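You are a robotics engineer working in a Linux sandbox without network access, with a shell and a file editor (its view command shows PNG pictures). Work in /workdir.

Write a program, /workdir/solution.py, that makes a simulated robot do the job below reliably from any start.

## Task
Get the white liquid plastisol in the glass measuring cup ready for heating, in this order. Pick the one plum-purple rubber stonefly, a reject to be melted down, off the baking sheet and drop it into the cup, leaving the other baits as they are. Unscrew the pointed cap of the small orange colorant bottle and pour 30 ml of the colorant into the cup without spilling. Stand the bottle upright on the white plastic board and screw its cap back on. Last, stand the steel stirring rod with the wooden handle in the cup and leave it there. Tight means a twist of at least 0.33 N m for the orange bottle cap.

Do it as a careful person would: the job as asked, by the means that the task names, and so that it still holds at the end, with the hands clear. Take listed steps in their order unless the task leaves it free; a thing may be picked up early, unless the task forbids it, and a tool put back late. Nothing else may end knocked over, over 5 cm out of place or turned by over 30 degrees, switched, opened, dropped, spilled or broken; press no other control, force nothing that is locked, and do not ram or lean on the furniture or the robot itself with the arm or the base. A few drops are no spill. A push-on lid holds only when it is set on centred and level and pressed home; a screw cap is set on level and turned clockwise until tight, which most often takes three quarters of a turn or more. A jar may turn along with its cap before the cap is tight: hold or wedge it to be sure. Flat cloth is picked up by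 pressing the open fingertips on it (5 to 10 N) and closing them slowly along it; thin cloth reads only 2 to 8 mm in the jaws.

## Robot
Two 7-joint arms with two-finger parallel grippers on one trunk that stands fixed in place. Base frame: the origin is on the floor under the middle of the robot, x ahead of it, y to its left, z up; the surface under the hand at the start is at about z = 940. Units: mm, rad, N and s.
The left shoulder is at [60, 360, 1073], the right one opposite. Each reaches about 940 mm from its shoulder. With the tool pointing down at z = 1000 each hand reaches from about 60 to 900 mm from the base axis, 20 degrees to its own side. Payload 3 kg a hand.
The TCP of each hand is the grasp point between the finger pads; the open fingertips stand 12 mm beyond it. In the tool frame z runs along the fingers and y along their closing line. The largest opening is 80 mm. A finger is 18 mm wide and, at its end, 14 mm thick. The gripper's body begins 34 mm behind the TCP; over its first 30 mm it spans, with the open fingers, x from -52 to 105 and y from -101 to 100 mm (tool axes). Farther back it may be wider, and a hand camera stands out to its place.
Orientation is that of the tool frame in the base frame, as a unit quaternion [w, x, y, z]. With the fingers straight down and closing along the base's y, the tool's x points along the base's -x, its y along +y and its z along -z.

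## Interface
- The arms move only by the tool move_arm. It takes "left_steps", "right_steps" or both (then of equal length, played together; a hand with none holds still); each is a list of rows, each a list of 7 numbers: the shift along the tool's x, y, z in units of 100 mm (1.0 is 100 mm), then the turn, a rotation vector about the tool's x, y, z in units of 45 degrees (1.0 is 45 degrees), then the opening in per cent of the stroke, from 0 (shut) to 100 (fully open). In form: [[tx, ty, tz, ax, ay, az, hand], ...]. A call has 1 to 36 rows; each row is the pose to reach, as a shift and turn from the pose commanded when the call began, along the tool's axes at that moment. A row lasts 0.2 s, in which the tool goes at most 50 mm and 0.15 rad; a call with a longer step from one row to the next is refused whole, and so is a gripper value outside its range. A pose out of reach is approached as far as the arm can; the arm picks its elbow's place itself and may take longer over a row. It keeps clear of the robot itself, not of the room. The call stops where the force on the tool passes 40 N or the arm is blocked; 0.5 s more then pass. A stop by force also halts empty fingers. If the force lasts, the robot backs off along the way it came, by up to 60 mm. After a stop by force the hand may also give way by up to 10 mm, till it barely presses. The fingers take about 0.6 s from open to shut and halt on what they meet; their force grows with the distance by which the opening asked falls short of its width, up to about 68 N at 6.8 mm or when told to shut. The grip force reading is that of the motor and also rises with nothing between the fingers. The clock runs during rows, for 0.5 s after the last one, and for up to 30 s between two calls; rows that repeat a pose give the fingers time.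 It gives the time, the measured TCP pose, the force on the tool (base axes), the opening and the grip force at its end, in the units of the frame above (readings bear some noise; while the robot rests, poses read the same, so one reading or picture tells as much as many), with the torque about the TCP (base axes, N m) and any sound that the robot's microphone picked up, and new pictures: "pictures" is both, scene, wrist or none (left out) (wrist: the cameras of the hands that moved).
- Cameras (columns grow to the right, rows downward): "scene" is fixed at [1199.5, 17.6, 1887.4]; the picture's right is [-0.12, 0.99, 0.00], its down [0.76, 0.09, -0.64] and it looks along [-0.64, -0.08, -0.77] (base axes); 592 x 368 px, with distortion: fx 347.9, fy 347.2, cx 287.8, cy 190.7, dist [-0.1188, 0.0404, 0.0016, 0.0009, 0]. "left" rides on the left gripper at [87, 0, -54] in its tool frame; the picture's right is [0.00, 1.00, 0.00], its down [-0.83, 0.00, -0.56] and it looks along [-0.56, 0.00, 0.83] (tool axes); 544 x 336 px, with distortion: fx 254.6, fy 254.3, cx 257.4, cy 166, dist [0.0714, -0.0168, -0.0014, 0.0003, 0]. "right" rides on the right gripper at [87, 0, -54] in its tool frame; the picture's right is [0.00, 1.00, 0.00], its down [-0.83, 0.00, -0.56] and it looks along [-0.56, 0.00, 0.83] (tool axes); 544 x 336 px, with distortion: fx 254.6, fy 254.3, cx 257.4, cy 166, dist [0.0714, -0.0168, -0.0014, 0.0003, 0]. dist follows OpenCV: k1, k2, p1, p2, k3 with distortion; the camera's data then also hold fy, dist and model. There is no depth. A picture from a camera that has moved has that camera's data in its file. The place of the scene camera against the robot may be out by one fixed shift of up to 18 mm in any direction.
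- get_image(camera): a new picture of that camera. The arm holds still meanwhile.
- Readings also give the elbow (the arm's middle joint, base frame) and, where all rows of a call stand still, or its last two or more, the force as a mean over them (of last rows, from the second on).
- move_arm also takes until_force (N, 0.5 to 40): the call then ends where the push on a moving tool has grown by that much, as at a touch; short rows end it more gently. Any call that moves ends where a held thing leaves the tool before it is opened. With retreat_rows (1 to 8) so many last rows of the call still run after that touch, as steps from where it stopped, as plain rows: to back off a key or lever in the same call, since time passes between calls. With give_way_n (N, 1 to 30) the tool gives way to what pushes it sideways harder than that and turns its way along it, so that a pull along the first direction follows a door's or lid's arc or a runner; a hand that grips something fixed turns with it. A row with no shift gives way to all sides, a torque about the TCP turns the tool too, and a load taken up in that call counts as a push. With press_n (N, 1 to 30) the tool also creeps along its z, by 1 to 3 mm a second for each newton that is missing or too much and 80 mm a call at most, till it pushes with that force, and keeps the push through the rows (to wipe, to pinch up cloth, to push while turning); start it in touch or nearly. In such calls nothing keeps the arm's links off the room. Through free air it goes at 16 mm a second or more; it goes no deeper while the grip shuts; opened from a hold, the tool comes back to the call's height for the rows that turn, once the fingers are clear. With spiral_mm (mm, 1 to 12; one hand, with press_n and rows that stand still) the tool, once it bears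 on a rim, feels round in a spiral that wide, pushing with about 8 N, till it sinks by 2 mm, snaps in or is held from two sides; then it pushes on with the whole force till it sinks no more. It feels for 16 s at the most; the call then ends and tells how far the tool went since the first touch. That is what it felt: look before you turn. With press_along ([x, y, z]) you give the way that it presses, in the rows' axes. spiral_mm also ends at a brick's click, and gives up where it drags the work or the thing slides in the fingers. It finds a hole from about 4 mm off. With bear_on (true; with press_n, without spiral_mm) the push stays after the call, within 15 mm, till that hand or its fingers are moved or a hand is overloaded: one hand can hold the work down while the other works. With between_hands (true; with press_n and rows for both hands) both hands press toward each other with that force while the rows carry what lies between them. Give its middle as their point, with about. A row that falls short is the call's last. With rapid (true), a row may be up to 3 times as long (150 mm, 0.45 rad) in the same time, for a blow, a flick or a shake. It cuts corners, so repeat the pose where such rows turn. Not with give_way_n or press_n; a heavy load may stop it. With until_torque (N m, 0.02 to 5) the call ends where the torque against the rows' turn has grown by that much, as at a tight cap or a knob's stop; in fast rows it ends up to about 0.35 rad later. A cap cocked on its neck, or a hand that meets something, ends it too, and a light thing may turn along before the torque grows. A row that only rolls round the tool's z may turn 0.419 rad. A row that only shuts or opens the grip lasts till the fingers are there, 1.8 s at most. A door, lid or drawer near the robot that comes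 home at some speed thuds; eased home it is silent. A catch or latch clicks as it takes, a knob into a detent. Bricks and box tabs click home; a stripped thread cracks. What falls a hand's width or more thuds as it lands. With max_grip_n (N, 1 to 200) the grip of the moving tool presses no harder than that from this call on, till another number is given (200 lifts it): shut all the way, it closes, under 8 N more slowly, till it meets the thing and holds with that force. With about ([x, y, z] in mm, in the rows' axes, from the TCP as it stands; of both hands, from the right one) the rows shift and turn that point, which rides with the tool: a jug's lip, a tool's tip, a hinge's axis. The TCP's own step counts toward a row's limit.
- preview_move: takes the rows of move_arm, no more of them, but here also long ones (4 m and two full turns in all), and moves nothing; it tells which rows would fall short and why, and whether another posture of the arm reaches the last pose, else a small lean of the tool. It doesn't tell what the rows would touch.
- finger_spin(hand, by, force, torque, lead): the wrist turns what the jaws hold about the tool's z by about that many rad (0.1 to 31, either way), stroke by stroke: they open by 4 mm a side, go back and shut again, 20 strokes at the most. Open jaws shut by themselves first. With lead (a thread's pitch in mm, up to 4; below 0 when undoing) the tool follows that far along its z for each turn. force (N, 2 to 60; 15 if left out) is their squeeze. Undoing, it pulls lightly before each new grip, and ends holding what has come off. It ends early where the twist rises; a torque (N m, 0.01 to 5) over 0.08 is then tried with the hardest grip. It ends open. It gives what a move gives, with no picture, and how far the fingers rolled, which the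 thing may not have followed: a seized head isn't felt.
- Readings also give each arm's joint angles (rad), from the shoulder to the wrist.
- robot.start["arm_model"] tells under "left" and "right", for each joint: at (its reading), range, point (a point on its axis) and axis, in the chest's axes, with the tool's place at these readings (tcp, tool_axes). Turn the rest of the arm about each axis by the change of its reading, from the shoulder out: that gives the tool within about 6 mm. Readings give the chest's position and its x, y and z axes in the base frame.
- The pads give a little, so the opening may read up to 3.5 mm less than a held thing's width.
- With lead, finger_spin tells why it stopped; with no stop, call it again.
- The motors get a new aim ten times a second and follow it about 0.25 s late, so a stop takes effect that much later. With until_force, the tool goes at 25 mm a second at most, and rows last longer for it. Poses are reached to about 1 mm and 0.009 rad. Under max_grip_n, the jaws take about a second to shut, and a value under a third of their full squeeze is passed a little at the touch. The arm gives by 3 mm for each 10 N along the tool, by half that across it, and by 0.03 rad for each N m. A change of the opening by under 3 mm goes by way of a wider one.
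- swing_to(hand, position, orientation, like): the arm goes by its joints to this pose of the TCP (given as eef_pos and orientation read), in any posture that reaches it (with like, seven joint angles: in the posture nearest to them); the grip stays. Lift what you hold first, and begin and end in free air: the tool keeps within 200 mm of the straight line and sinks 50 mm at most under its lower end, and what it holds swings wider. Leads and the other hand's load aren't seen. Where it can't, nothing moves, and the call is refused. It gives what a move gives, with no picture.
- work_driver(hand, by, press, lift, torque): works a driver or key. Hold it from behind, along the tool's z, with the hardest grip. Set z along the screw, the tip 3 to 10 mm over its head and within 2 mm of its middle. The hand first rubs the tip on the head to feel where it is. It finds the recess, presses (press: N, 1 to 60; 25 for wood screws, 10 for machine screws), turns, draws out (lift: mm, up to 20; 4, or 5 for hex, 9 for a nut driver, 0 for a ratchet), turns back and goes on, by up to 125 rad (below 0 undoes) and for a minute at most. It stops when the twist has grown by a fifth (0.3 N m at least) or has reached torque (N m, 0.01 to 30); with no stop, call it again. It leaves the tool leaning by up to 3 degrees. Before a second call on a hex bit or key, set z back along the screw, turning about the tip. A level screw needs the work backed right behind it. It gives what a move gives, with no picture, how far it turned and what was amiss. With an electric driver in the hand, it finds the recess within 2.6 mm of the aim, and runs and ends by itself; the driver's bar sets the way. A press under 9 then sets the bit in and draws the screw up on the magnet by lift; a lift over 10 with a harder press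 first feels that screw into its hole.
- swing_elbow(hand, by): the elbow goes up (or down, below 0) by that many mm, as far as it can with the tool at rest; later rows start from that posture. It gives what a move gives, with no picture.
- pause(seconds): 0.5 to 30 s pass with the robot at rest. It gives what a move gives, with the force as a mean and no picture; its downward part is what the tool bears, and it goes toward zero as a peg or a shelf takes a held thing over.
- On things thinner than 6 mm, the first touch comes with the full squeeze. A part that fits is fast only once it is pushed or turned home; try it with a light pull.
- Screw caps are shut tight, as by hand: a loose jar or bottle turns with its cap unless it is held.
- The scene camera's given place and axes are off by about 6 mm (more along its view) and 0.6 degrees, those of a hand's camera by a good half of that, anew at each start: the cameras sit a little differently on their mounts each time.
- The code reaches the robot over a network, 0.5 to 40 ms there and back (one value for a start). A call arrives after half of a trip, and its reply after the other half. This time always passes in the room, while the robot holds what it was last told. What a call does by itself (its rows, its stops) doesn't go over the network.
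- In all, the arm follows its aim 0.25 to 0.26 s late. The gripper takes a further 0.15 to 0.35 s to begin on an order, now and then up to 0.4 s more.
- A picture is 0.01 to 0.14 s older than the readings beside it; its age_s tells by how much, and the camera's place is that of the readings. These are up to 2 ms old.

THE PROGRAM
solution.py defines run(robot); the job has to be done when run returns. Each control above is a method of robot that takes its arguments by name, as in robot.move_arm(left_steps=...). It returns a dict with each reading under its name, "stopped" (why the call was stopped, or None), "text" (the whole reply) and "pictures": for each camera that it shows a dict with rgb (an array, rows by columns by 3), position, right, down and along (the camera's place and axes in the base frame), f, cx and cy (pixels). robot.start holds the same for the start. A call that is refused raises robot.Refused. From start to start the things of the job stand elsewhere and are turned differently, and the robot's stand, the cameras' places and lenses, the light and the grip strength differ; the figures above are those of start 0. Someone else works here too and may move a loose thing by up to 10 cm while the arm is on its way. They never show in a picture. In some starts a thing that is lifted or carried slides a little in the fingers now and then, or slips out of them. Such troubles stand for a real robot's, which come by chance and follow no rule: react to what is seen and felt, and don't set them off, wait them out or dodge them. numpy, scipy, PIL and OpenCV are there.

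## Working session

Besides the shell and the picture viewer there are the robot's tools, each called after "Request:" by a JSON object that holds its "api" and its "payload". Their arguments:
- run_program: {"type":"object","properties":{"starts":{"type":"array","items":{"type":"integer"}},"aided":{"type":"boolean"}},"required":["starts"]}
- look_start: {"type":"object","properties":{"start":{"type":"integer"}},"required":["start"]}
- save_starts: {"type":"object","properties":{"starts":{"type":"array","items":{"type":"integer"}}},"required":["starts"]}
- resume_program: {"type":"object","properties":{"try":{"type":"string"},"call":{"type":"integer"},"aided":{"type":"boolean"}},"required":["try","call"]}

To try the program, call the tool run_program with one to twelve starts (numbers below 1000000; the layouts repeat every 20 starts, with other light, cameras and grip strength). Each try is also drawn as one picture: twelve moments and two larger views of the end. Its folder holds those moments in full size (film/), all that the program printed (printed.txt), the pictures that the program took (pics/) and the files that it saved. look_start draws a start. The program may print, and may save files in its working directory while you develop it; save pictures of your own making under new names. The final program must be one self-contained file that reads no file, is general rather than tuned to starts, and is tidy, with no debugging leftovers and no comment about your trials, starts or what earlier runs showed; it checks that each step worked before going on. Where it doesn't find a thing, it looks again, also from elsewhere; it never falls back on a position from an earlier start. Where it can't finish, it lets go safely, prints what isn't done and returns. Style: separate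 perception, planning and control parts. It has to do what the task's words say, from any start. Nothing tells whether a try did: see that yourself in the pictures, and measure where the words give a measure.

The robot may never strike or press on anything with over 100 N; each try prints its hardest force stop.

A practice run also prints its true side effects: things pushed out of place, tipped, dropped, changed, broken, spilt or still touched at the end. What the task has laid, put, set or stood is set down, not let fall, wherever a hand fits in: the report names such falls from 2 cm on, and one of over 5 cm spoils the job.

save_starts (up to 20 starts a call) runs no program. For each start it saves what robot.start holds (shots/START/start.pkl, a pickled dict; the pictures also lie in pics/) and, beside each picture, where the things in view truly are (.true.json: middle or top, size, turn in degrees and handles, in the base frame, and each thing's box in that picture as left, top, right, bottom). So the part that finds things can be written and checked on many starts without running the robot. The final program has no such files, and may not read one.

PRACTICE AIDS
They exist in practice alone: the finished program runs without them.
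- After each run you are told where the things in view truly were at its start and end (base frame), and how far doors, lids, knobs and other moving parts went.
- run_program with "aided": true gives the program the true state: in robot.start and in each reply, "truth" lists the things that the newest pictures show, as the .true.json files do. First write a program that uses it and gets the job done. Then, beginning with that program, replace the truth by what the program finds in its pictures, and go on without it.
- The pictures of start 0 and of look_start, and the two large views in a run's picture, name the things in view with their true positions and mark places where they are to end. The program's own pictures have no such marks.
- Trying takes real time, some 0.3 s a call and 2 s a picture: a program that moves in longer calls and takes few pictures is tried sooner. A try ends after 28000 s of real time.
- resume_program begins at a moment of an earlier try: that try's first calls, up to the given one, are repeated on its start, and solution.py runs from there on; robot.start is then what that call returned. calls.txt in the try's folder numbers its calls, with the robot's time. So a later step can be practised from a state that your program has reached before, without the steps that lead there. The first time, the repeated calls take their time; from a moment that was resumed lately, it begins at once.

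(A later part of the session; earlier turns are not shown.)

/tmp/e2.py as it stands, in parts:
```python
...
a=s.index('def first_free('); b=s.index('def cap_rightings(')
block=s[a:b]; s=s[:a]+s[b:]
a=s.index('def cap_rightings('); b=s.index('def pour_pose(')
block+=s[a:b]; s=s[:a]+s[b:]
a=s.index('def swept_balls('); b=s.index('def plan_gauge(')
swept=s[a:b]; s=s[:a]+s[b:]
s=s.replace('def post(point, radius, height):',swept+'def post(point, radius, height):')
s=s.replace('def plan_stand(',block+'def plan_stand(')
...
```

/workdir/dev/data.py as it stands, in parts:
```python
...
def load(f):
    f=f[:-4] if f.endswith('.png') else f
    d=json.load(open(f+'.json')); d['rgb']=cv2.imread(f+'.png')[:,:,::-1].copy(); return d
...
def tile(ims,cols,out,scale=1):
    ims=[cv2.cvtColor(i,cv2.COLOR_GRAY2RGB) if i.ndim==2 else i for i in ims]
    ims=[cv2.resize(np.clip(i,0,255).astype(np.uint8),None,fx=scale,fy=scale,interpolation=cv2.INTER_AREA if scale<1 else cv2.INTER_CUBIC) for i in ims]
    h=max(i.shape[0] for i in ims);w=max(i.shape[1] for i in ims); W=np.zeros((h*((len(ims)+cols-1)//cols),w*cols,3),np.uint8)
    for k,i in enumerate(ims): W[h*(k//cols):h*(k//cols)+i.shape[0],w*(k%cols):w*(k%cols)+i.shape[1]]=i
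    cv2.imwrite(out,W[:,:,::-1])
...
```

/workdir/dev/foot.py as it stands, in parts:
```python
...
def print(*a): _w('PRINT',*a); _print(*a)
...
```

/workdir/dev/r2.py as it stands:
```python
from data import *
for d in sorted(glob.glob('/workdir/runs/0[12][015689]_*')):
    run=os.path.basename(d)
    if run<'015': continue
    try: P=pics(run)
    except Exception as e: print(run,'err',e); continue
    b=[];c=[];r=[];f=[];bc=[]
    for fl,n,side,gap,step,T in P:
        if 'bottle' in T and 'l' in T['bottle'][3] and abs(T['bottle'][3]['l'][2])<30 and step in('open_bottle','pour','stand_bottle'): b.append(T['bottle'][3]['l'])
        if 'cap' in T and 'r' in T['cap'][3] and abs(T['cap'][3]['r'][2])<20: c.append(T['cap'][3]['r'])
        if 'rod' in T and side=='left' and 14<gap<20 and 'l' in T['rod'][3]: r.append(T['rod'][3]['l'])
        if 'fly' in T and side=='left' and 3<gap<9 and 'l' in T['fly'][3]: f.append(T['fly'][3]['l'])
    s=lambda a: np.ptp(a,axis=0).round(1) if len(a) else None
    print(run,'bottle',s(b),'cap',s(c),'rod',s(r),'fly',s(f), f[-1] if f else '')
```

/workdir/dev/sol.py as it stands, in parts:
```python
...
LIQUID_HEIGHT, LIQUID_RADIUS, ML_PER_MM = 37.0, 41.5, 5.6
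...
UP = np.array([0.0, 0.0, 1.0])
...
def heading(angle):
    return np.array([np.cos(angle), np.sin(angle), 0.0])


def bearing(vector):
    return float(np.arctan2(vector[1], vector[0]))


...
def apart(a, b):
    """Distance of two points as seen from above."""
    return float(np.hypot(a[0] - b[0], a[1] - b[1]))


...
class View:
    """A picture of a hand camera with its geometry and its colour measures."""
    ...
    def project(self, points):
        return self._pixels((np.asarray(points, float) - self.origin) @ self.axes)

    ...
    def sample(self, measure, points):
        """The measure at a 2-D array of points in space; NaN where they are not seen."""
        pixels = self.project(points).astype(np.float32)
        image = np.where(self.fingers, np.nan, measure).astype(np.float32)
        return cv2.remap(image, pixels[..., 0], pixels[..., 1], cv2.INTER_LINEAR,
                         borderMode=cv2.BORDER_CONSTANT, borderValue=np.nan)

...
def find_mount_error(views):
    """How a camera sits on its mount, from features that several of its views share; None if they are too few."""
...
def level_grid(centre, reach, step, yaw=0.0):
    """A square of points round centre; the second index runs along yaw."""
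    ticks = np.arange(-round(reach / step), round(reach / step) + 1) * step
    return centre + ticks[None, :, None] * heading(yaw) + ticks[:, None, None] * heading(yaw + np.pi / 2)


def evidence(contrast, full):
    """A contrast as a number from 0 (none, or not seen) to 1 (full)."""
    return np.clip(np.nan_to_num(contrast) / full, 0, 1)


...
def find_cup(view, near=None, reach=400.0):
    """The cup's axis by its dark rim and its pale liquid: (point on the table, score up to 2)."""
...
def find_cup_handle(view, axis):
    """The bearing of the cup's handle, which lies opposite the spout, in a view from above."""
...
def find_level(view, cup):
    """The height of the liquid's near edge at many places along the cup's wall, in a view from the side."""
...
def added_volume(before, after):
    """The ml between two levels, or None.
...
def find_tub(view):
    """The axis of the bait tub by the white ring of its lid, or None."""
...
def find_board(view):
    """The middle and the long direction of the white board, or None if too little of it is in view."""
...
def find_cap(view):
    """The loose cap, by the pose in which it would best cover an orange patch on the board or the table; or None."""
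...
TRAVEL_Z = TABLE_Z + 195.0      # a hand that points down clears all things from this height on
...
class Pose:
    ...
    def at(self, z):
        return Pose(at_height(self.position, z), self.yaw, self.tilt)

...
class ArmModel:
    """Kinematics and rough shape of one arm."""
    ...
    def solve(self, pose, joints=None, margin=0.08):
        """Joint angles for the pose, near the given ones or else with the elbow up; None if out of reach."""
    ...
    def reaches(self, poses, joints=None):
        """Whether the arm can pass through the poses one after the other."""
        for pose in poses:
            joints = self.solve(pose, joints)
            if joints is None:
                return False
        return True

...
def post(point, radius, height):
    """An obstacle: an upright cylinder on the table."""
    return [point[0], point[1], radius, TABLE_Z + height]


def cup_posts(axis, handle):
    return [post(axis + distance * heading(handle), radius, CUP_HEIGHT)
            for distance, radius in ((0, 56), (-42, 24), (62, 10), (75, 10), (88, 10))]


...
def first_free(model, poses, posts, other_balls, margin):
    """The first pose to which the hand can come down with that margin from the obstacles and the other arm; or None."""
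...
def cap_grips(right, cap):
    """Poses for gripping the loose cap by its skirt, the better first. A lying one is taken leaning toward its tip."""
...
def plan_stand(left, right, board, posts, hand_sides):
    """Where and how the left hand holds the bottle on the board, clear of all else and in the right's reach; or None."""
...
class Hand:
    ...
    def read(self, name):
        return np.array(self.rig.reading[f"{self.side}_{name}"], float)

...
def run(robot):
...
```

View /tmp/a.png

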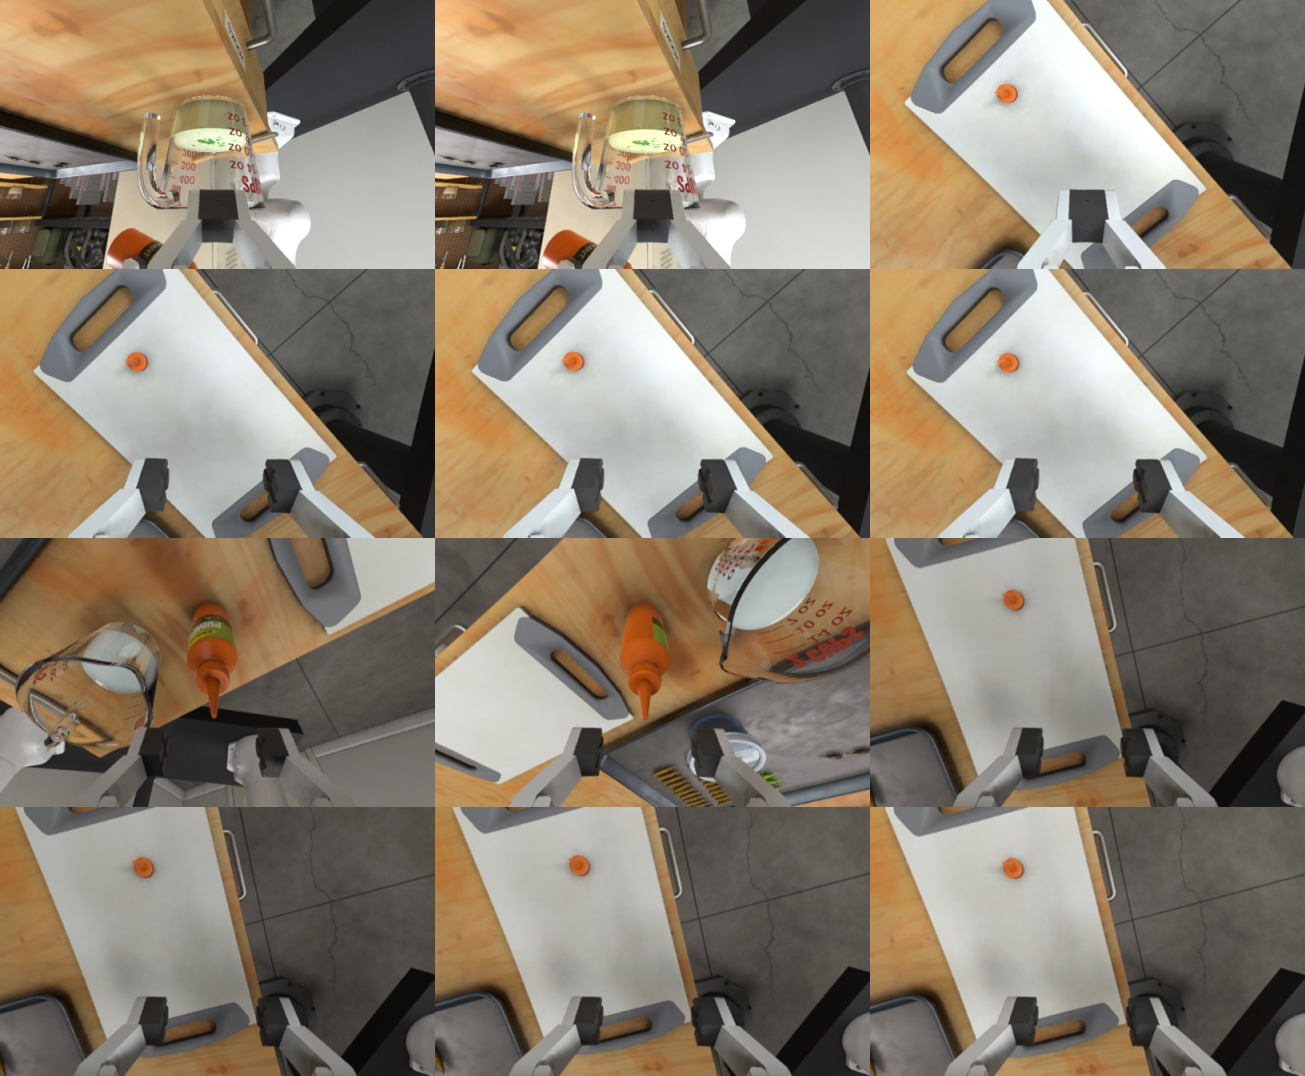

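```bash
cd /workdir; cat dev/mc.py; cat > /tmp/r.py <<'E'
import sys,glob,pickle; sys.path.insert(0,'/workdir/dev')
from sol import *
import data
st=pickle.load(open('/workdir/shots/0/start.pkl','rb'))
right=ArmModel(st,'right')
for f in ('040_start228/pics/146_right','040_start238/pics/130_right','040_start238/pics/128_right'):
    v=View(data.load('/workdir/runs/'+f),48,np.zeros(6)); c=find_cap(v); print(c, v.origin, apart(c.point,right.points[0]))
    for p in cap_grips(right,c)[:6]:
        j=right.solve(p); print('  ',round(np.degrees(p.yaw)),None if j is None else (j.round(2),right.reaches([p.at(TRAVEL_Z)],j),right.reaches([p.at(TRAVEL_Z-40)],j)))
E
python3 /tmp/r.py
```

```text
import sys; sys.path.insert(0,'/workdir/dev')
import sol,numpy as np,time,itertools
from sol import *
from data import *
np.set_printoptions(precision=0,suppress=True)
rng=np.random.default_rng(int(sys.argv[1]))
st=pickle.load(open(f'/workdir/shots/0/start.pkl','rb')); L=ArmModel(st,'left'); R=ArmModel(st,'right')
A=np.array([u(135),u(45)])
for k in range(int(sys.argv[2])):
    off=np.array([rng.choice([-760,-709,-659]),rng.choice([340,390])])
    W=lambda p,z=940.:np.r_[(off+np.array(p))@A,z]
    c=[rng.uniform(350,515),rng.uniform(-95,62)]; cup=W(c); h=rng.uniform(0,6.28)
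    while True:
        b=[rng.uniform(220,480),rng.uniform(-110,100)]
        if clearance(np.array([[*W(b),22]]),cup_posts(cup,h))>10: break
    bottle=W(b); board=Lying(W([0,0],951.),deg(135)); posts=cup_posts(cup,h)+[post(W([277,220]),57,65)]
    t0=time.time(); S=plan_stand(L,R,board,posts,(1,-1)); msg=[] if time.time()-t0<6 else ['slow %.0f'%(time.time()-t0)]
    if S is None: msg.append('NOSTAND')
    else:
        tw,iw=board_directions(L,board); o=L.outward(S.pose.position); SJ=L.solve(S.pose,[-o,0.9,0,1.1,2.4*S.hand_side,0.6,0.5*S.hand_side],0.15); room=stand_room(L,S.pose,SJ,board,posts); cr=S.cap_rest.position-board.point
        if room<12 or S.hand_side<0 or cr@iw<-45: msg.append(('stand',int(S.hand_side),round((S.pose.position-board.point)@tw),round((S.pose.position-board.point)@iw),round(room),'cap',round(cr@tw),round(cr@iw)))
        base,axis=np.array([-57.,0,0]),np.array([1.,0,0]); yaw=L.outward(cup)+S.hand_side*deg(100)
        tp=lambda p:pour_pose(cup,yaw,deg(p),base,axis); j=SJ; a=S.pose
        for p in [S.pose.at(HANDOVER_Z),tp(20).moved(40*UP),tp(45),tp(60),tp(75),tp(107),tp(75)]:
            for s in np.linspace(0.2,1,5):
                j=None if j is None else L.solve(a.towards(p,s),j)
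            a=p
        if j is None: msg.append('NOPOUR')
        else:
            sw=swept_balls(L,[tp(60),tp(75),tp(107)],j,42); g=plan_gauge(R,cup,h,posts,sw)
            if g is None: msg.append('nogauge')
            if clearance(sw,posts)<8: msg.append(('pourroom',round(clearance(sw,posts))))
        hold=S.pose.at(HANDOVER_Z); offer=Pose(hold.position+74*UP,R.unwound(hold.yaw-np.pi/2,hold.position))
        if not R.reaches([offer]): msg.append('NOOFFER')
    if not R.reaches([Pose(bottle+187*UP,deg(y)) for y in (100,190,100,10)]+[Pose(bottle+131*UP,deg(10))]): msg.append('NOBOTTLE')
    fly=Lying(W([366,311],948.),deg(37))
    if plan_fly_grip(L,fly,posts+[post(bottle,22,161)]) is None: msg.append('NOFLY')
    rod=Lying(W([569,39],948.),deg(45)); g=rod_grip(L,rod,-42,0,-deg(8))
    if plan_rod_entry(L,cup,h,rod,g) is None: msg.append('NOENTRY')
    if msg: print(off,np.array(c),round(np.degrees(h)),np.array(b),cup,msg,flush=True)
Cap(point=array([ 809.67983472, -334.76805131,  951.        ]), side=None) [ 722.3 -330.5 1227.3] 750.1009728238982
   112 (array([ 0.03,  0.76, -0.  ,  1.22, -0.  ,  1.17, -1.92]), True, True)
   132 (array([ 0.03,  0.76, -0.  ,  1.22, -0.  ,  1.17, -2.27]), True, True)
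   92 (array([ 0.03,  0.76, -0.  ,  1.22, -0.  ,  1.17, -1.57]), True, True)
   152 (array([ 0.03,  0.76, -0.  ,  1.22, -0.  ,  1.17, -2.62]), True, True)
   72 (array([ 0.03,  0.76, -0.  ,  1.22, -0.  ,  1.17, -1.22]), True, True)
   52 (array([ 0.03,  0.76, -0.  ,  1.22, -0.  ,  1.17, -0.87]), True, True)
Cap(point=array([ 809.95808411, -361.84550915,  951.        ]), side=None) [ 719.7 -358.5 1222.8] 749.9606075853151
   110 (array([-0.  ,  0.75, -0.  ,  1.22, -0.  ,  1.16, -1.92]), True, True)
   130 (array([-0.  ,  0.75, -0.  ,  1.22, -0.  ,  1.16, -2.27]), True, True)
   90 (array([-0.  ,  0.75, -0.  ,  1.22, -0.  ,  1.16, -1.57]), True, True)
   150 (array([-0.  ,  0.75, -0.  ,  1.22, -0.  ,  1.16, -2.62]), True, True)
   70 (array([-0.  ,  0.75, -0.  ,  1.22, -0.  ,  1.16, -1.22]), True, True)
   50 (array([-0.  ,  0.75, -0.  ,  1.22, -0.  ,  1.16, -0.87]), True, True)
Cap(point=array([ 809.67881715, -361.66907651,  951.        ]), side=None) [ 720.2 -359.9 1221.8] 749.6809044587066
   110 (array([-0.  ,  0.75, -0.  ,  1.22, -0.  ,  1.16, -1.92]), True, True)
   130 (array([-0.  ,  0.75, -0.  ,  1.22, -0.  ,  1.16, -2.27]), True, True)
   90 (array([-0.  ,  0.75, -0.  ,  1.22, -0.  ,  1.16, -1.57]), True, True)
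   150 (array([-0.  ,  0.75, -0.  ,  1.22, -0.  ,  1.16, -2.62]), True, True)
   70 (array([-0.  ,  0.75, -0.  ,  1.22, -0.  ,  1.16, -1.22]), True, True)
   50 (array([-0.  ,  0.75, -0.  ,  1.22, -0.  ,  1.16, -0.87]), True, True)
```

```bash
cd /workdir; cat > /tmp/r.py <<'E'
import sys,glob,pickle; sys.path.insert(0,'/workdir/dev')
from sol import *
import data
np.set_printoptions(precision=1,suppress=True)
st=pickle.load(open('/workdir/shots/0/start.pkl','rb'))
right=ArmModel(st,'right'); left=ArmModel(st,'left')
for s,caps in ((228,(116,144,146)),(238,(128,130))):
    L=sorted(glob.glob(f'/workdir/runs/040_start{s}/pics/*left.png'))[1:]; R=sorted(glob.glob(f'/workdir/runs/040_start{s}/pics/*right.png'))[1:]
    lv=[View(data.load(f),0,np.zeros(6)) for f in L[:4]]; el=find_mount_error(lv)
    rv=[View(data.load(f),0,np.zeros(6)) for f in R[:4]]; er=find_mount_error(rv)
    tubs=[find_tub(lv[i]) for i in (2,3,1)]; print(s,'tubs',tubs)
    v=View(data.load(L[4]),0,el); cup=find_cup(v)[0]; h=find_cup_handle(v,cup); posts=cup_posts(cup,h)+[post(t,57,65) for t in tubs if t is not None][:1]
    board=find_board(View(data.load(R[4]),0,er)); S=plan_stand(left,right,board,posts,(1,-1)); print(board,S.pose,S.cap_rest)
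    for n in caps:
        v=View(data.load(f'/workdir/runs/040_start{s}/pics/{n}_right'),48,er); c=find_cap(v); print(n,c)
        if c: print('  ',first_free(right,cap_grips(right,c),posts,S.balls,5.),first_free(right,cap_grips(right,c),posts,np.zeros((0,4)),5.))
E
python3 /tmp/r.py
```

```text
228 tubs [array([701. ,  90.3, 940. ]), array([701.9,  90.9, 940. ]), array([700.1,  93.2, 940. ])]
Lying(point=array([ 742.8, -259.4,  951. ]), yaw=np.float64(2.356194490192345)) Pose(position=array([ 696.8, -262.9, 1008. ]), yaw=np.float64(2.0180912238475273), tilt=1.5707963267948966) Pose(position=array([ 813.5, -330.1,  964. ]), yaw=np.float64(1.9594166717398407), tilt=0.0)
116 Cap(point=array([ 815.2, -329.7,  951. ]), side=None)
   None None
144 Cap(point=array([ 815.4, -330. ,  951. ]), side=None)
   None None
146 Cap(point=array([ 815.7, -330.2,  951. ]), side=None)
   None None
238 tubs [array([737.9,  54.1, 940. ]), array([738.5,  54.4, 940. ]), array([732.2,  55.1, 940. ])]
Lying(point=array([ 773.6, -290.4,  951. ]), yaw=np.float64(2.344147015211099)) Pose(position=array([ 684.4, -296.4, 1008. ]), yaw=np.float64(1.8948059473480865), tilt=1.5707963267948966) Pose(position=array([ 815.2, -361.6,  964. ]), yaw=np.float64(1.9175579180498832), tilt=0.0)
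128 Cap(point=array([ 817.6, -360.5,  951. ]), side=None)
   None None
130 Cap(point=array([ 817.8, -360.6,  951. ]), side=None)
   None None
```

```bash
cd /workdir; cat > /tmp/r.py <<'E'
import sys,glob,pickle; sys.path.insert(0,'/workdir/dev')
from sol import *
import data
np.set_printoptions(precision=1,suppress=True,linewidth=220)
ims=[]
for s in (222,231):
    L=sorted(glob.glob(f'/workdir/runs/040_start{s}/pics/*left.png'))[1:]; R=sorted(glob.glob(f'/workdir/runs/040_start{s}/pics/*right.png'))[1:]
    el=find_mount_error([View(data.load(f),0,np.zeros(6)) for f in L[:4]]); er=find_mount_error([View(data.load(f),0,np.zeros(6)) for f in R[:4]])
    cup=find_cup(View(data.load(L[4]),0,el))[0]
    G=[f for f in R if abs(data.load(f)['position'][2]-1052)<8 and data.load(f)['along'][2]>-0.5]; print(s,cup,[g[-13:] for g in G])
    lv=[find_level(View(data.load(f),0,er),cup) for f in G]
    for l in lv: print(l)
    print(np.sort(lv[-1]-lv[0]))
    ims+=[data.load(f)['rgb'][60:260,160:360] for f in G]
data.tile(ims,3,'/tmp/a.png',2)
E
python3 /tmp/r.py; sed -n 78,100p runs/040_start222/calls.txt | cut -c1-200
```

```text
222 [355.5   6.1 940. ] ['135_right.png', '140_right.png', '143_right.png']
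[32.  32.2 32.4 32.5 32.6 32.7 32.8 32.8 32.9 33.  33.1 33.2 33.2 33.3 33.4 33.4 33.3 33.3 33.4 33.5 33.6 33.6 33.5 33.5 33.4 33.4 33.4 33.5 33.5 33.6 33.6 33.6 33.6 33.5 33.5 33.5 33.6 33.5 33.4 33.3 33.3 33.1 32.7
 32.4 34.5 34.3 35.7 35.  34.3 34.4 34.2]
[36.  36.2 36.5 36.7 36.6 36.6 36.7 36.7 36.7 36.8 36.9 37.  37.1 37.2 37.1 37.2 37.3 37.2 37.3 37.4 37.3 37.5 37.7 37.8 37.7 37.6 37.3 37.3 37.5 36.9 37.1 37.7 37.9 37.9 37.6 37.2 37.1 37.2 37.2 37.1 37.  36.8 36.5
 38.  38.5 38.7 37.3 39.6 39.6 38.8 37.9]
[36.  36.3 36.5 36.7 36.7 36.7 36.8 36.7 36.7 36.8 36.9 37.  37.1 37.2 37.2 37.3 37.3 37.2 37.3 37.4 37.4 37.4 37.7 37.8 37.7 37.6 37.3 37.4 37.5 36.9 37.  37.7 37.9 37.9 37.5 37.2 37.2 37.2 37.2 37.1 37.  36.8 36.4
 37.2 39.6 38.4 37.6 39.6 39.6 38.7 37.9]
[1.9 3.3 3.4 3.6 3.7 3.7 3.7 3.7 3.7 3.7 3.8 3.8 3.8 3.8 3.8 3.8 3.8 3.8 3.8 3.9 3.9 3.9 3.9 3.9 3.9 3.9 3.9 3.9 4.  4.  4.  4.  4.  4.  4.1 4.1 4.1 4.1 4.1 4.2 4.2 4.2 4.3 4.3 4.3 4.3 4.4 4.6 4.8 5.1 5.3]
231 [401.3  96.1 940. ] ['124_right.png', '129_right.png', '132_right.png']
[35.5 35.6 35.9 36.1 36.3 36.4 36.4 36.5 36.5 36.6 36.7 36.6 36.7 36.8 36.9 37.  37.  37.1 37.1 37.  36.9 37.  37.1 37.1 37.1 37.1 37.1 37.  36.9 37.  37.1 37.2 37.1 37.  37.  36.9 36.7 36.4 36.  36.5 36.6 36.6 36.6
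 36.5 36.3 36.1 35.8 39.1 38.5 38.3 38.8]
[39.3 39.3 39.5 39.5 39.7 40.  40.1 40.  40.4 40.3 40.4 40.3 40.3 40.5 40.5 40.5 40.3 40.4 40.4 40.4 40.5 40.5 40.5 40.5 40.5 40.4 40.4 40.5 40.5 40.5 40.6 40.6 40.6 40.7 40.7 40.6 40.6 40.7 42.8 40.  40.5 40.6 40.3
 40.4 40.2 42.8 42.8 39.7 39.2 39.3 39.4]
[39.2 39.2 39.4 39.6 39.7 40.  40.1 40.  40.4 40.3 40.3 40.4 40.4 40.4 40.5 40.5 40.3 40.3 40.4 40.4 40.5 40.5 40.5 40.4 40.4 40.5 40.4 40.5 40.5 40.5 40.5 40.5 40.5 40.7 40.6 40.6 40.5 40.7 42.8 40.2 40.4 40.5 40.4
 40.4 40.2 42.8 42.8 39.7 39.1 39.2 39.4]
[0.6 0.6 0.6 0.9 3.2 3.3 3.3 3.3 3.3 3.3 3.3 3.4 3.4 3.4 3.4 3.4 3.4 3.5 3.5 3.5 3.5 3.5 3.5 3.5 3.6 3.6 3.6 3.6 3.6 3.6 3.6 3.6 3.7 3.7 3.7 3.7 3.7 3.7 3.7 3.8 3.8 3.8 3.8 3.9 3.9 3.9 3.9 4.3 6.7 6.8 7. ]
78 178.2 s move_arm
79 179.1 s move_arm
80 180.0 s move_arm
81 180.9 s move_arm
82 184.0 s move_arm
83 185.1 s move_arm
84 186.2 s move_arm
85 187.1 s move_arm
86 209.9 s finger_spin
87 211.2 s move_arm
88 216.5 s move_arm
89 217.4 s move_arm
90 221.5 s move_arm
91 223.2 s move_arm
92 227.7 s move_arm
93 228.6 s move_arm
94 229.8 s move_arm
95 230.7 s move_arm
96 231.8 s move_arm
97 233.7 s move_arm
98 235.7 s move_arm
99 235.7 s get_image
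100 237.8 s move_arm
```

View /tmp/a.png

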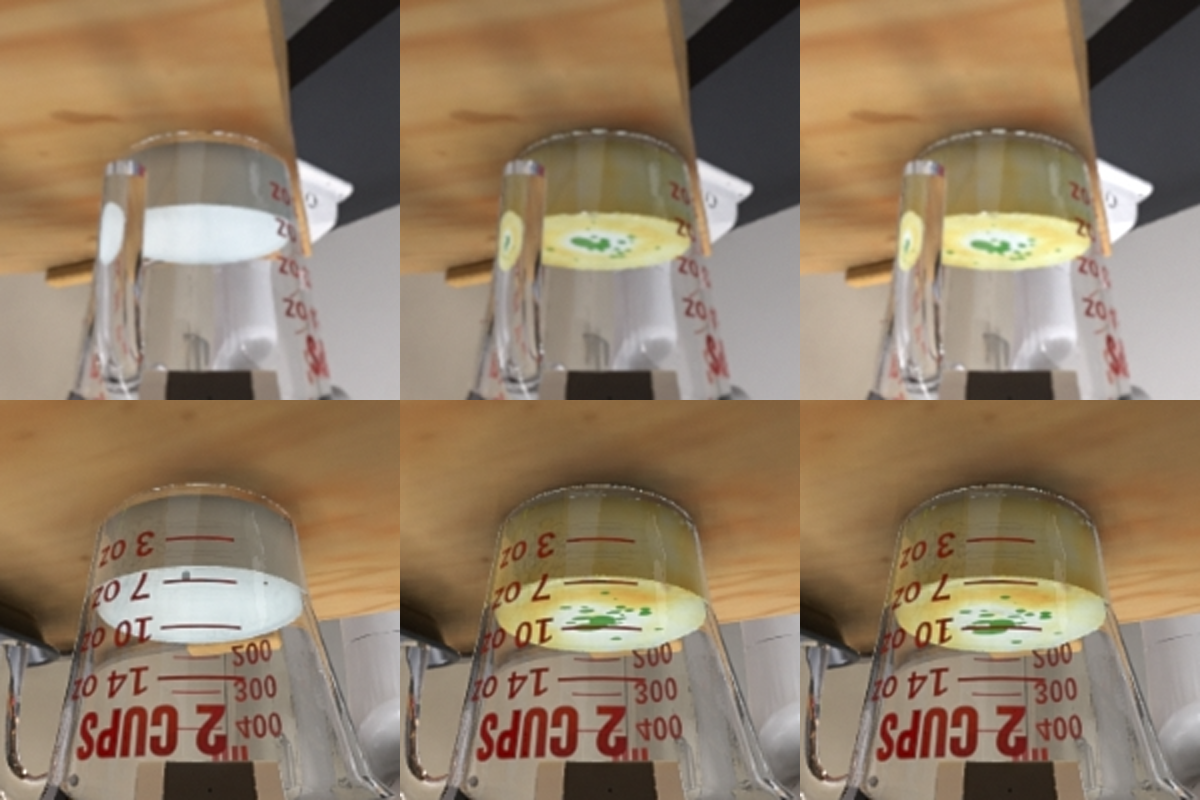

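```bash
cd /workdir; ls runs/040_start222; head -3 runs/040_start222/calls.txt; for s in 222 231 234 237; do echo $s; grep -B3 -A2 pause runs/040_start$s/calls.txt | head -14 | tr '\n' ';'; echo; done; cat runs/040_start222/printed.txt; ls runs/040_start222/film; grep -n "added_volume" runs/03[0-4]*/log.txt | awk '{print $1,$NF}' | sed 's/log.txt.*\[/ /' | tr '\n' ';'
```

```text
calls.txt
film
film.png
pics
printed.txt
solution.py
1 1.8 s swing_to
2 3.2 s move_arm
3 3.2 s get_image
222
109 256.5 s get_image;110 256.6 s get_image;111 260.0 s move_arm;112 262.5 s pause;113 262.5 s get_image;114 265.1 s move_arm;115 267.6 s pause;116 267.6 s get_image;117 269.4 s move_arm;--;127 297.4 s move_arm;128 298.6 s move_arm;129 300.0 s move_arm;130 301.5 s pause;
231
101 221.5 s get_image;102 221.7 s get_image;103 225.2 s move_arm;104 227.7 s pause;105 227.7 s get_image;106 230.6 s move_arm;107 233.1 s pause;108 233.1 s get_image;109 235.0 s move_arm;--;119 262.9 s move_arm;120 264.2 s move_arm;121 265.3 s move_arm;122 266.9 s pause;
234
117 223.7 s get_image;118 223.8 s get_image;119 227.3 s move_arm;120 229.8 s pause;121 229.8 s get_image;122 232.4 s move_arm;123 234.9 s pause;124 234.9 s get_image;125 236.8 s move_arm;--;136 265.5 s move_arm;137 266.7 s move_arm;138 267.9 s move_arm;139 269.4 s pause;
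237
103 216.8 s get_image;104 216.9 s get_image;105 220.4 s move_arm;106 222.9 s pause;107 222.9 s get_image;108 225.7 s move_arm;109 228.2 s pause;110 228.2 s get_image;111 230.1 s move_arm;--;121 259.6 s move_arm;122 261.6 s move_arm;123 262.7 s move_arm;124 264.2 s pause;
Trying again: the cap has not come off.
The level in the cup has risen by 21.9 ml in all.
The level in the cup cannot be read; by the pouring time 30 ml have run.
Done.
00_0s.png
01_19s.png
02_48s.png
03_64s.png
04_83s.png
05_110s.png
06_131s.png
07_222s.png
08_263s.png
09_312s.png
10_408s.png
11_474s.png
runs/033_start200/ 102 20.21;runs/033_start200/ 105 29.77;runs/033_start213/ 109 21.38;runs/033_start213/ 112 32.25;runs/033_start219/ 101 20.37;runs/033_start219/ 104 30.84;runs/034_start203/ 114 21.79;runs/034_start203/ 117 31.09;runs/034_start204/ 105 20.78;runs/034_start204/ 108 31.78;runs/034_start205/ 102 21.26;runs/034_start205/ 105 30.0;runs/034_start207/ 117 18.27;runs/034_start207/ 120 30.24;runs/034_start209/ 111 19.3;runs/034_start209/ 114 28.96;runs/034_start210/ 120 20.29;runs/034_start210/ 123 30.39;runs/034_start215/ 116 21.84;runs/034_start215/ 119 30.94;runs/034_start219/ 109 20.91;runs/034_start219/ 112 32.5;
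```

```bash
cd /workdir; python3 - <<'E'
import sys,glob; sys.path.insert(0,'dev')
import data
ims=[]
for s in (221,222,226,231,234,237):
    R=sorted(glob.glob(f'/workdir/runs/040_start{s}/pics/*right.png'))[1:]
    G=[f for f in R if abs(data.load(f)['position'][2]-1052)<8 and data.load(f)['along'][2]>-0.5]
    ims+=[data.load(f)['rgb'][::-1,::-1][0:240,130:430] for f in G]
data.tile(ims,6,'/tmp/a.png',0.85)
E
```

```text
(no output)
```

View /tmp/a.png

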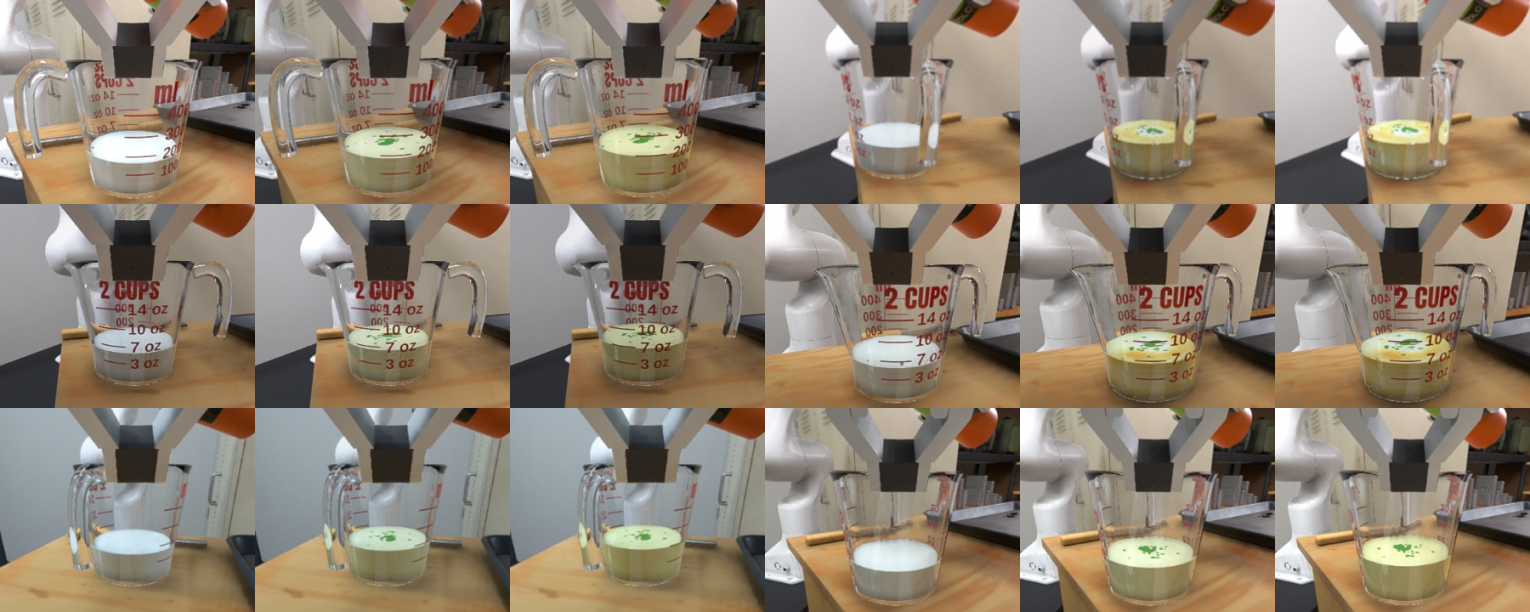

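```bash
cd /workdir; python3 - <<'E'
import sys,glob; sys.path.insert(0,'dev')
import data,numpy as np,cv2
from sol import *
ims=[]
for s,cup in ((222,[355.5,6.1,940]),(231,[401.3,96.1,940]),(221,[441.5,-16.2,940])):
    R=sorted(glob.glob(f'/workdir/runs/040_start{s}/pics/*right.png'))[1:]
    G=[f for f in R if abs(data.load(f)['position'][2]-1052)<8 and data.load(f)['along'][2]>-0.5]
    def crop(f,h=60,flip=True):
        j=data.load(f); p=View(j,0,np.zeros(6)).project(np.array(cup)+[0,0,37]).astype(int); im=cv2.getRectSubPix(j['rgb'],(2*h,2*h),tuple(map(float,p)))
        return cv2.resize(im[::-1,::-1] if flip else im,(300,300),interpolation=cv2.INTER_CUBIC)
    a,b=crop(G[1]),crop(G[2]); ims+=[a,b,np.clip(128+3*(b.astype(int)-a),0,255)]
    L=[f for f in sorted(glob.glob(f'/workdir/runs/040_start{s}/pics/*left.png')) if f[-12:-9]>G[2][-13:-10] and apart(data.load(f)['position'],cup)<30]
    print(s,[l[-12:] for l in L]); ims+=[crop(L[0],60,False),crop(L[-1],60,False)]
data.tile(ims,5,'/tmp/a.png',1)
E
```

```text
222 ['212_left.png', '225_left.png', '237_left.png']
231 ['202_left.png', '241_left.png', '252_left.png']
221 ['210_left.png', '223_left.png', '235_left.png']
```

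View /tmp/a.png

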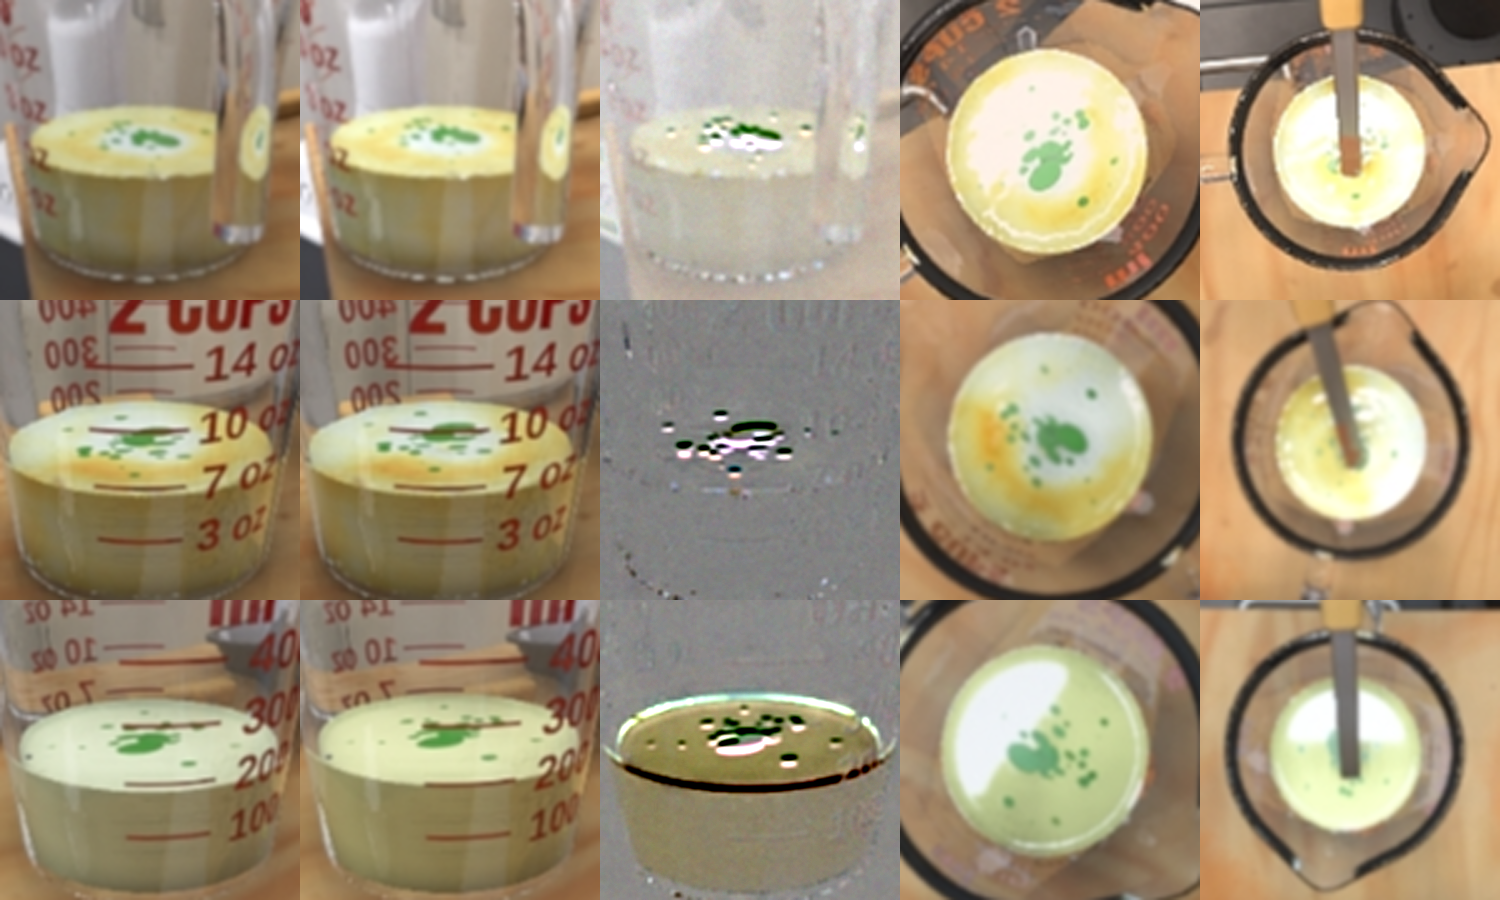

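```bash
cd /workdir; cat > /tmp/r.py <<'E'
import sys,glob,pickle,os; sys.path.insert(0,'/workdir/dev')
from sol import *
import data
from multiprocessing import Pool
def spots_rise(before, after, cup, height):
    def spots(view, z):
        return evidence(-0.15 - view.sample(view.redness, level_grid(cup + z * UP, 28.0, 1.0)), 0.3).ravel()
    first, rises = spots(before, height), np.arange(-1.0, 5.0, 0.05)
    match=[np.corrcoef(first, spots(after, height + rise))[0,1] for rise in rises]
    return rises[np.argmax(match)]*ML_PER_MM, max(match), first.sum()
def one(run):
    L=sorted(glob.glob(f'{run}/pics/*left.png'))[1:]; R=sorted(glob.glob(f'{run}/pics/*right.png'))[1:]
    G=[f for f in R if abs(data.load(f)['position'][2]-1052)<8 and data.load(f)['along'][2]>-0.5]
    if len(G)!=3: return run,len(G)
    el=find_mount_error([View(data.load(f),0,np.zeros(6)) for f in L[:4]]); er=find_mount_error([View(data.load(f),0,np.zeros(6)) for f in R[:4]])
    Lc=[f for f in L if f[-12:-9]<G[0][-13:-10] and 1240<data.load(f)['position'][2]<1275]
    cup=max((find_cup(View(data.load(f),0,el)) for f in Lc[-3:]),key=lambda x:x[1])[0]
    V=[View(data.load(f),0,er) for f in G]; lv=[find_level(v,cup) for v in V]
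    a,b=added_volume(lv[0],lv[1]),added_volume(lv[0],lv[2])
    return run[-12:],'first %.1f edge %.1f asked %.1f'%(a,b-a,30-(20+.7*(a-20))),'spots %.1f corr %.2f area %.0f'%spots_rise(V[1],V[2],cup,np.median(lv[1]))
for r in Pool(4).map(one,sorted(glob.glob('/workdir/runs/040_*')+glob.glob('/workdir/runs/034_*'))): print(*r)
E
OMP_NUM_THREADS=1 timeout 500 python3 /tmp/r.py
```

```text
034_start203 first 21.7 edge 9.3 asked 8.8 spots 9.2 corr 0.98 area 279
034_start204 first 21.1 edge 10.6 asked 9.2 spots 7.0 corr 0.96 area 203
034_start205 first 21.1 edge 8.8 asked 9.2 spots 6.2 corr 0.67 area 43
034_start207 first 18.0 edge 11.7 asked 11.4 spots 11.5 corr 1.00 area 211
034_start209 first 19.3 edge 9.6 asked 10.5 spots 9.0 corr 1.00 area 250
034_start210 first 20.3 edge 10.1 asked 9.8 spots 7.3 corr 0.92 area 205
034_start215 first 21.6 edge 9.3 asked 8.9 spots 7.6 corr 0.99 area 224
034_start219 first 20.9 edge 11.6 asked 9.4 spots 9.8 corr 1.00 area 181
040_start221 first 18.5 edge 13.0 asked 11.0 spots 10.6 corr 0.97 area 224
040_start222 first 21.8 edge 0.2 asked 8.7 spots 7.8 corr 1.00 area 166
040_start226 first 19.2 edge 10.9 asked 10.6 spots 12.0 corr 0.43 area 52
040_start228 first 20.6 edge 8.3 asked 9.6 spots 8.4 corr 0.99 area 180
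040_start231 first 20.0 edge -0.1 asked 10.0 spots 5.6 corr 0.80 area 121
040_start232 first 22.5 edge 8.7 asked 8.2 spots 8.4 corr 1.00 area 233
040_start234 first 22.1 edge 8.3 asked 8.5 spots 8.7 corr 0.99 area 194
040_start236 first 19.7 edge 12.0 asked 10.2 spots 10.4 corr 0.99 area 216
040_start237 first 21.1 edge 7.9 asked 9.3 spots 8.4 corr 1.00 area 234
/workdir/runs/040_start238 0
```

```bash
cd /workdir; python3 - <<'E'
s=open('/tmp/r.py').read()
a=s.index('def spots_rise'); b=s.index('def one')
s=s[:a]+'''def spots_height(view, cup):
    heights, across = np.arange(20, 70, 0.25), heading(bearing(view.origin - cup) + np.pi / 2)
    plane = cup + heights[:, None, None] * UP + np.arange(-35, 35, 0.5)[:, None] * across
    weights = evidence(-0.15 - view.sample(view.redness, plane), 0.15).sum(axis=1)
    return float(weights @ heights / weights.sum()), weights.sum()/8
def spots_rise(b,a,cup,h):
    x,y=spots_height(b,cup),spots_height(a,cup); print(spots_height(V0[0],cup)[1]) if 0 else None
    return (y[0]-x[0])*ML_PER_MM,x[0]-h,x[1]
'''+s[b:]
open('/tmp/r2.py','w').write(s)
E
OMP_NUM_THREADS=1 timeout 500 python3 /tmp/r2.py
```

```text
034_start203 first 21.7 edge 9.3 asked 8.8 spots 10.5 corr 0.36 area 115
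034_start204 first 21.1 edge 10.6 asked 9.2 spots 5.9 corr -0.88 area 93
034_start205 first 21.1 edge 8.8 asked 9.2 spots 8.2 corr -1.46 area 26
034_start207 first 18.0 edge 11.7 asked 11.4 spots 11.3 corr -0.00 area 89
034_start209 first 19.3 edge 9.6 asked 10.5 spots 10.2 corr 0.80 area 111
034_start210 first 20.3 edge 10.1 asked 9.8 spots 5.5 corr -1.22 area 97
034_start215 first 21.6 edge 9.3 asked 8.9 spots 8.7 corr 1.79 area 97
034_start219 first 20.9 edge 11.6 asked 9.4 spots 10.1 corr -0.32 area 75
040_start221 first 18.5 edge 13.0 asked 11.0 spots 10.3 corr -0.43 area 100
040_start222 first 21.8 edge 0.2 asked 8.7 spots 7.7 corr 0.50 area 71
040_start226 first 19.2 edge 10.9 asked 10.6 spots 11.2 corr 0.40 area 32
040_start228 first 20.6 edge 8.3 asked 9.6 spots 8.1 corr 0.53 area 78
040_start231 first 20.0 edge -0.1 asked 10.0 spots 10.1 corr -0.32 area 61
040_start232 first 22.5 edge 8.7 asked 8.2 spots 7.9 corr 1.06 area 89
040_start234 first 22.1 edge 8.3 asked 8.5 spots 8.5 corr -0.32 area 77
040_start236 first 19.7 edge 12.0 asked 10.2 spots 10.5 corr 1.76 area 92
040_start237 first 21.1 edge 7.9 asked 9.3 spots 8.4 corr 0.92 area 101
/workdir/runs/040_start238 0
```

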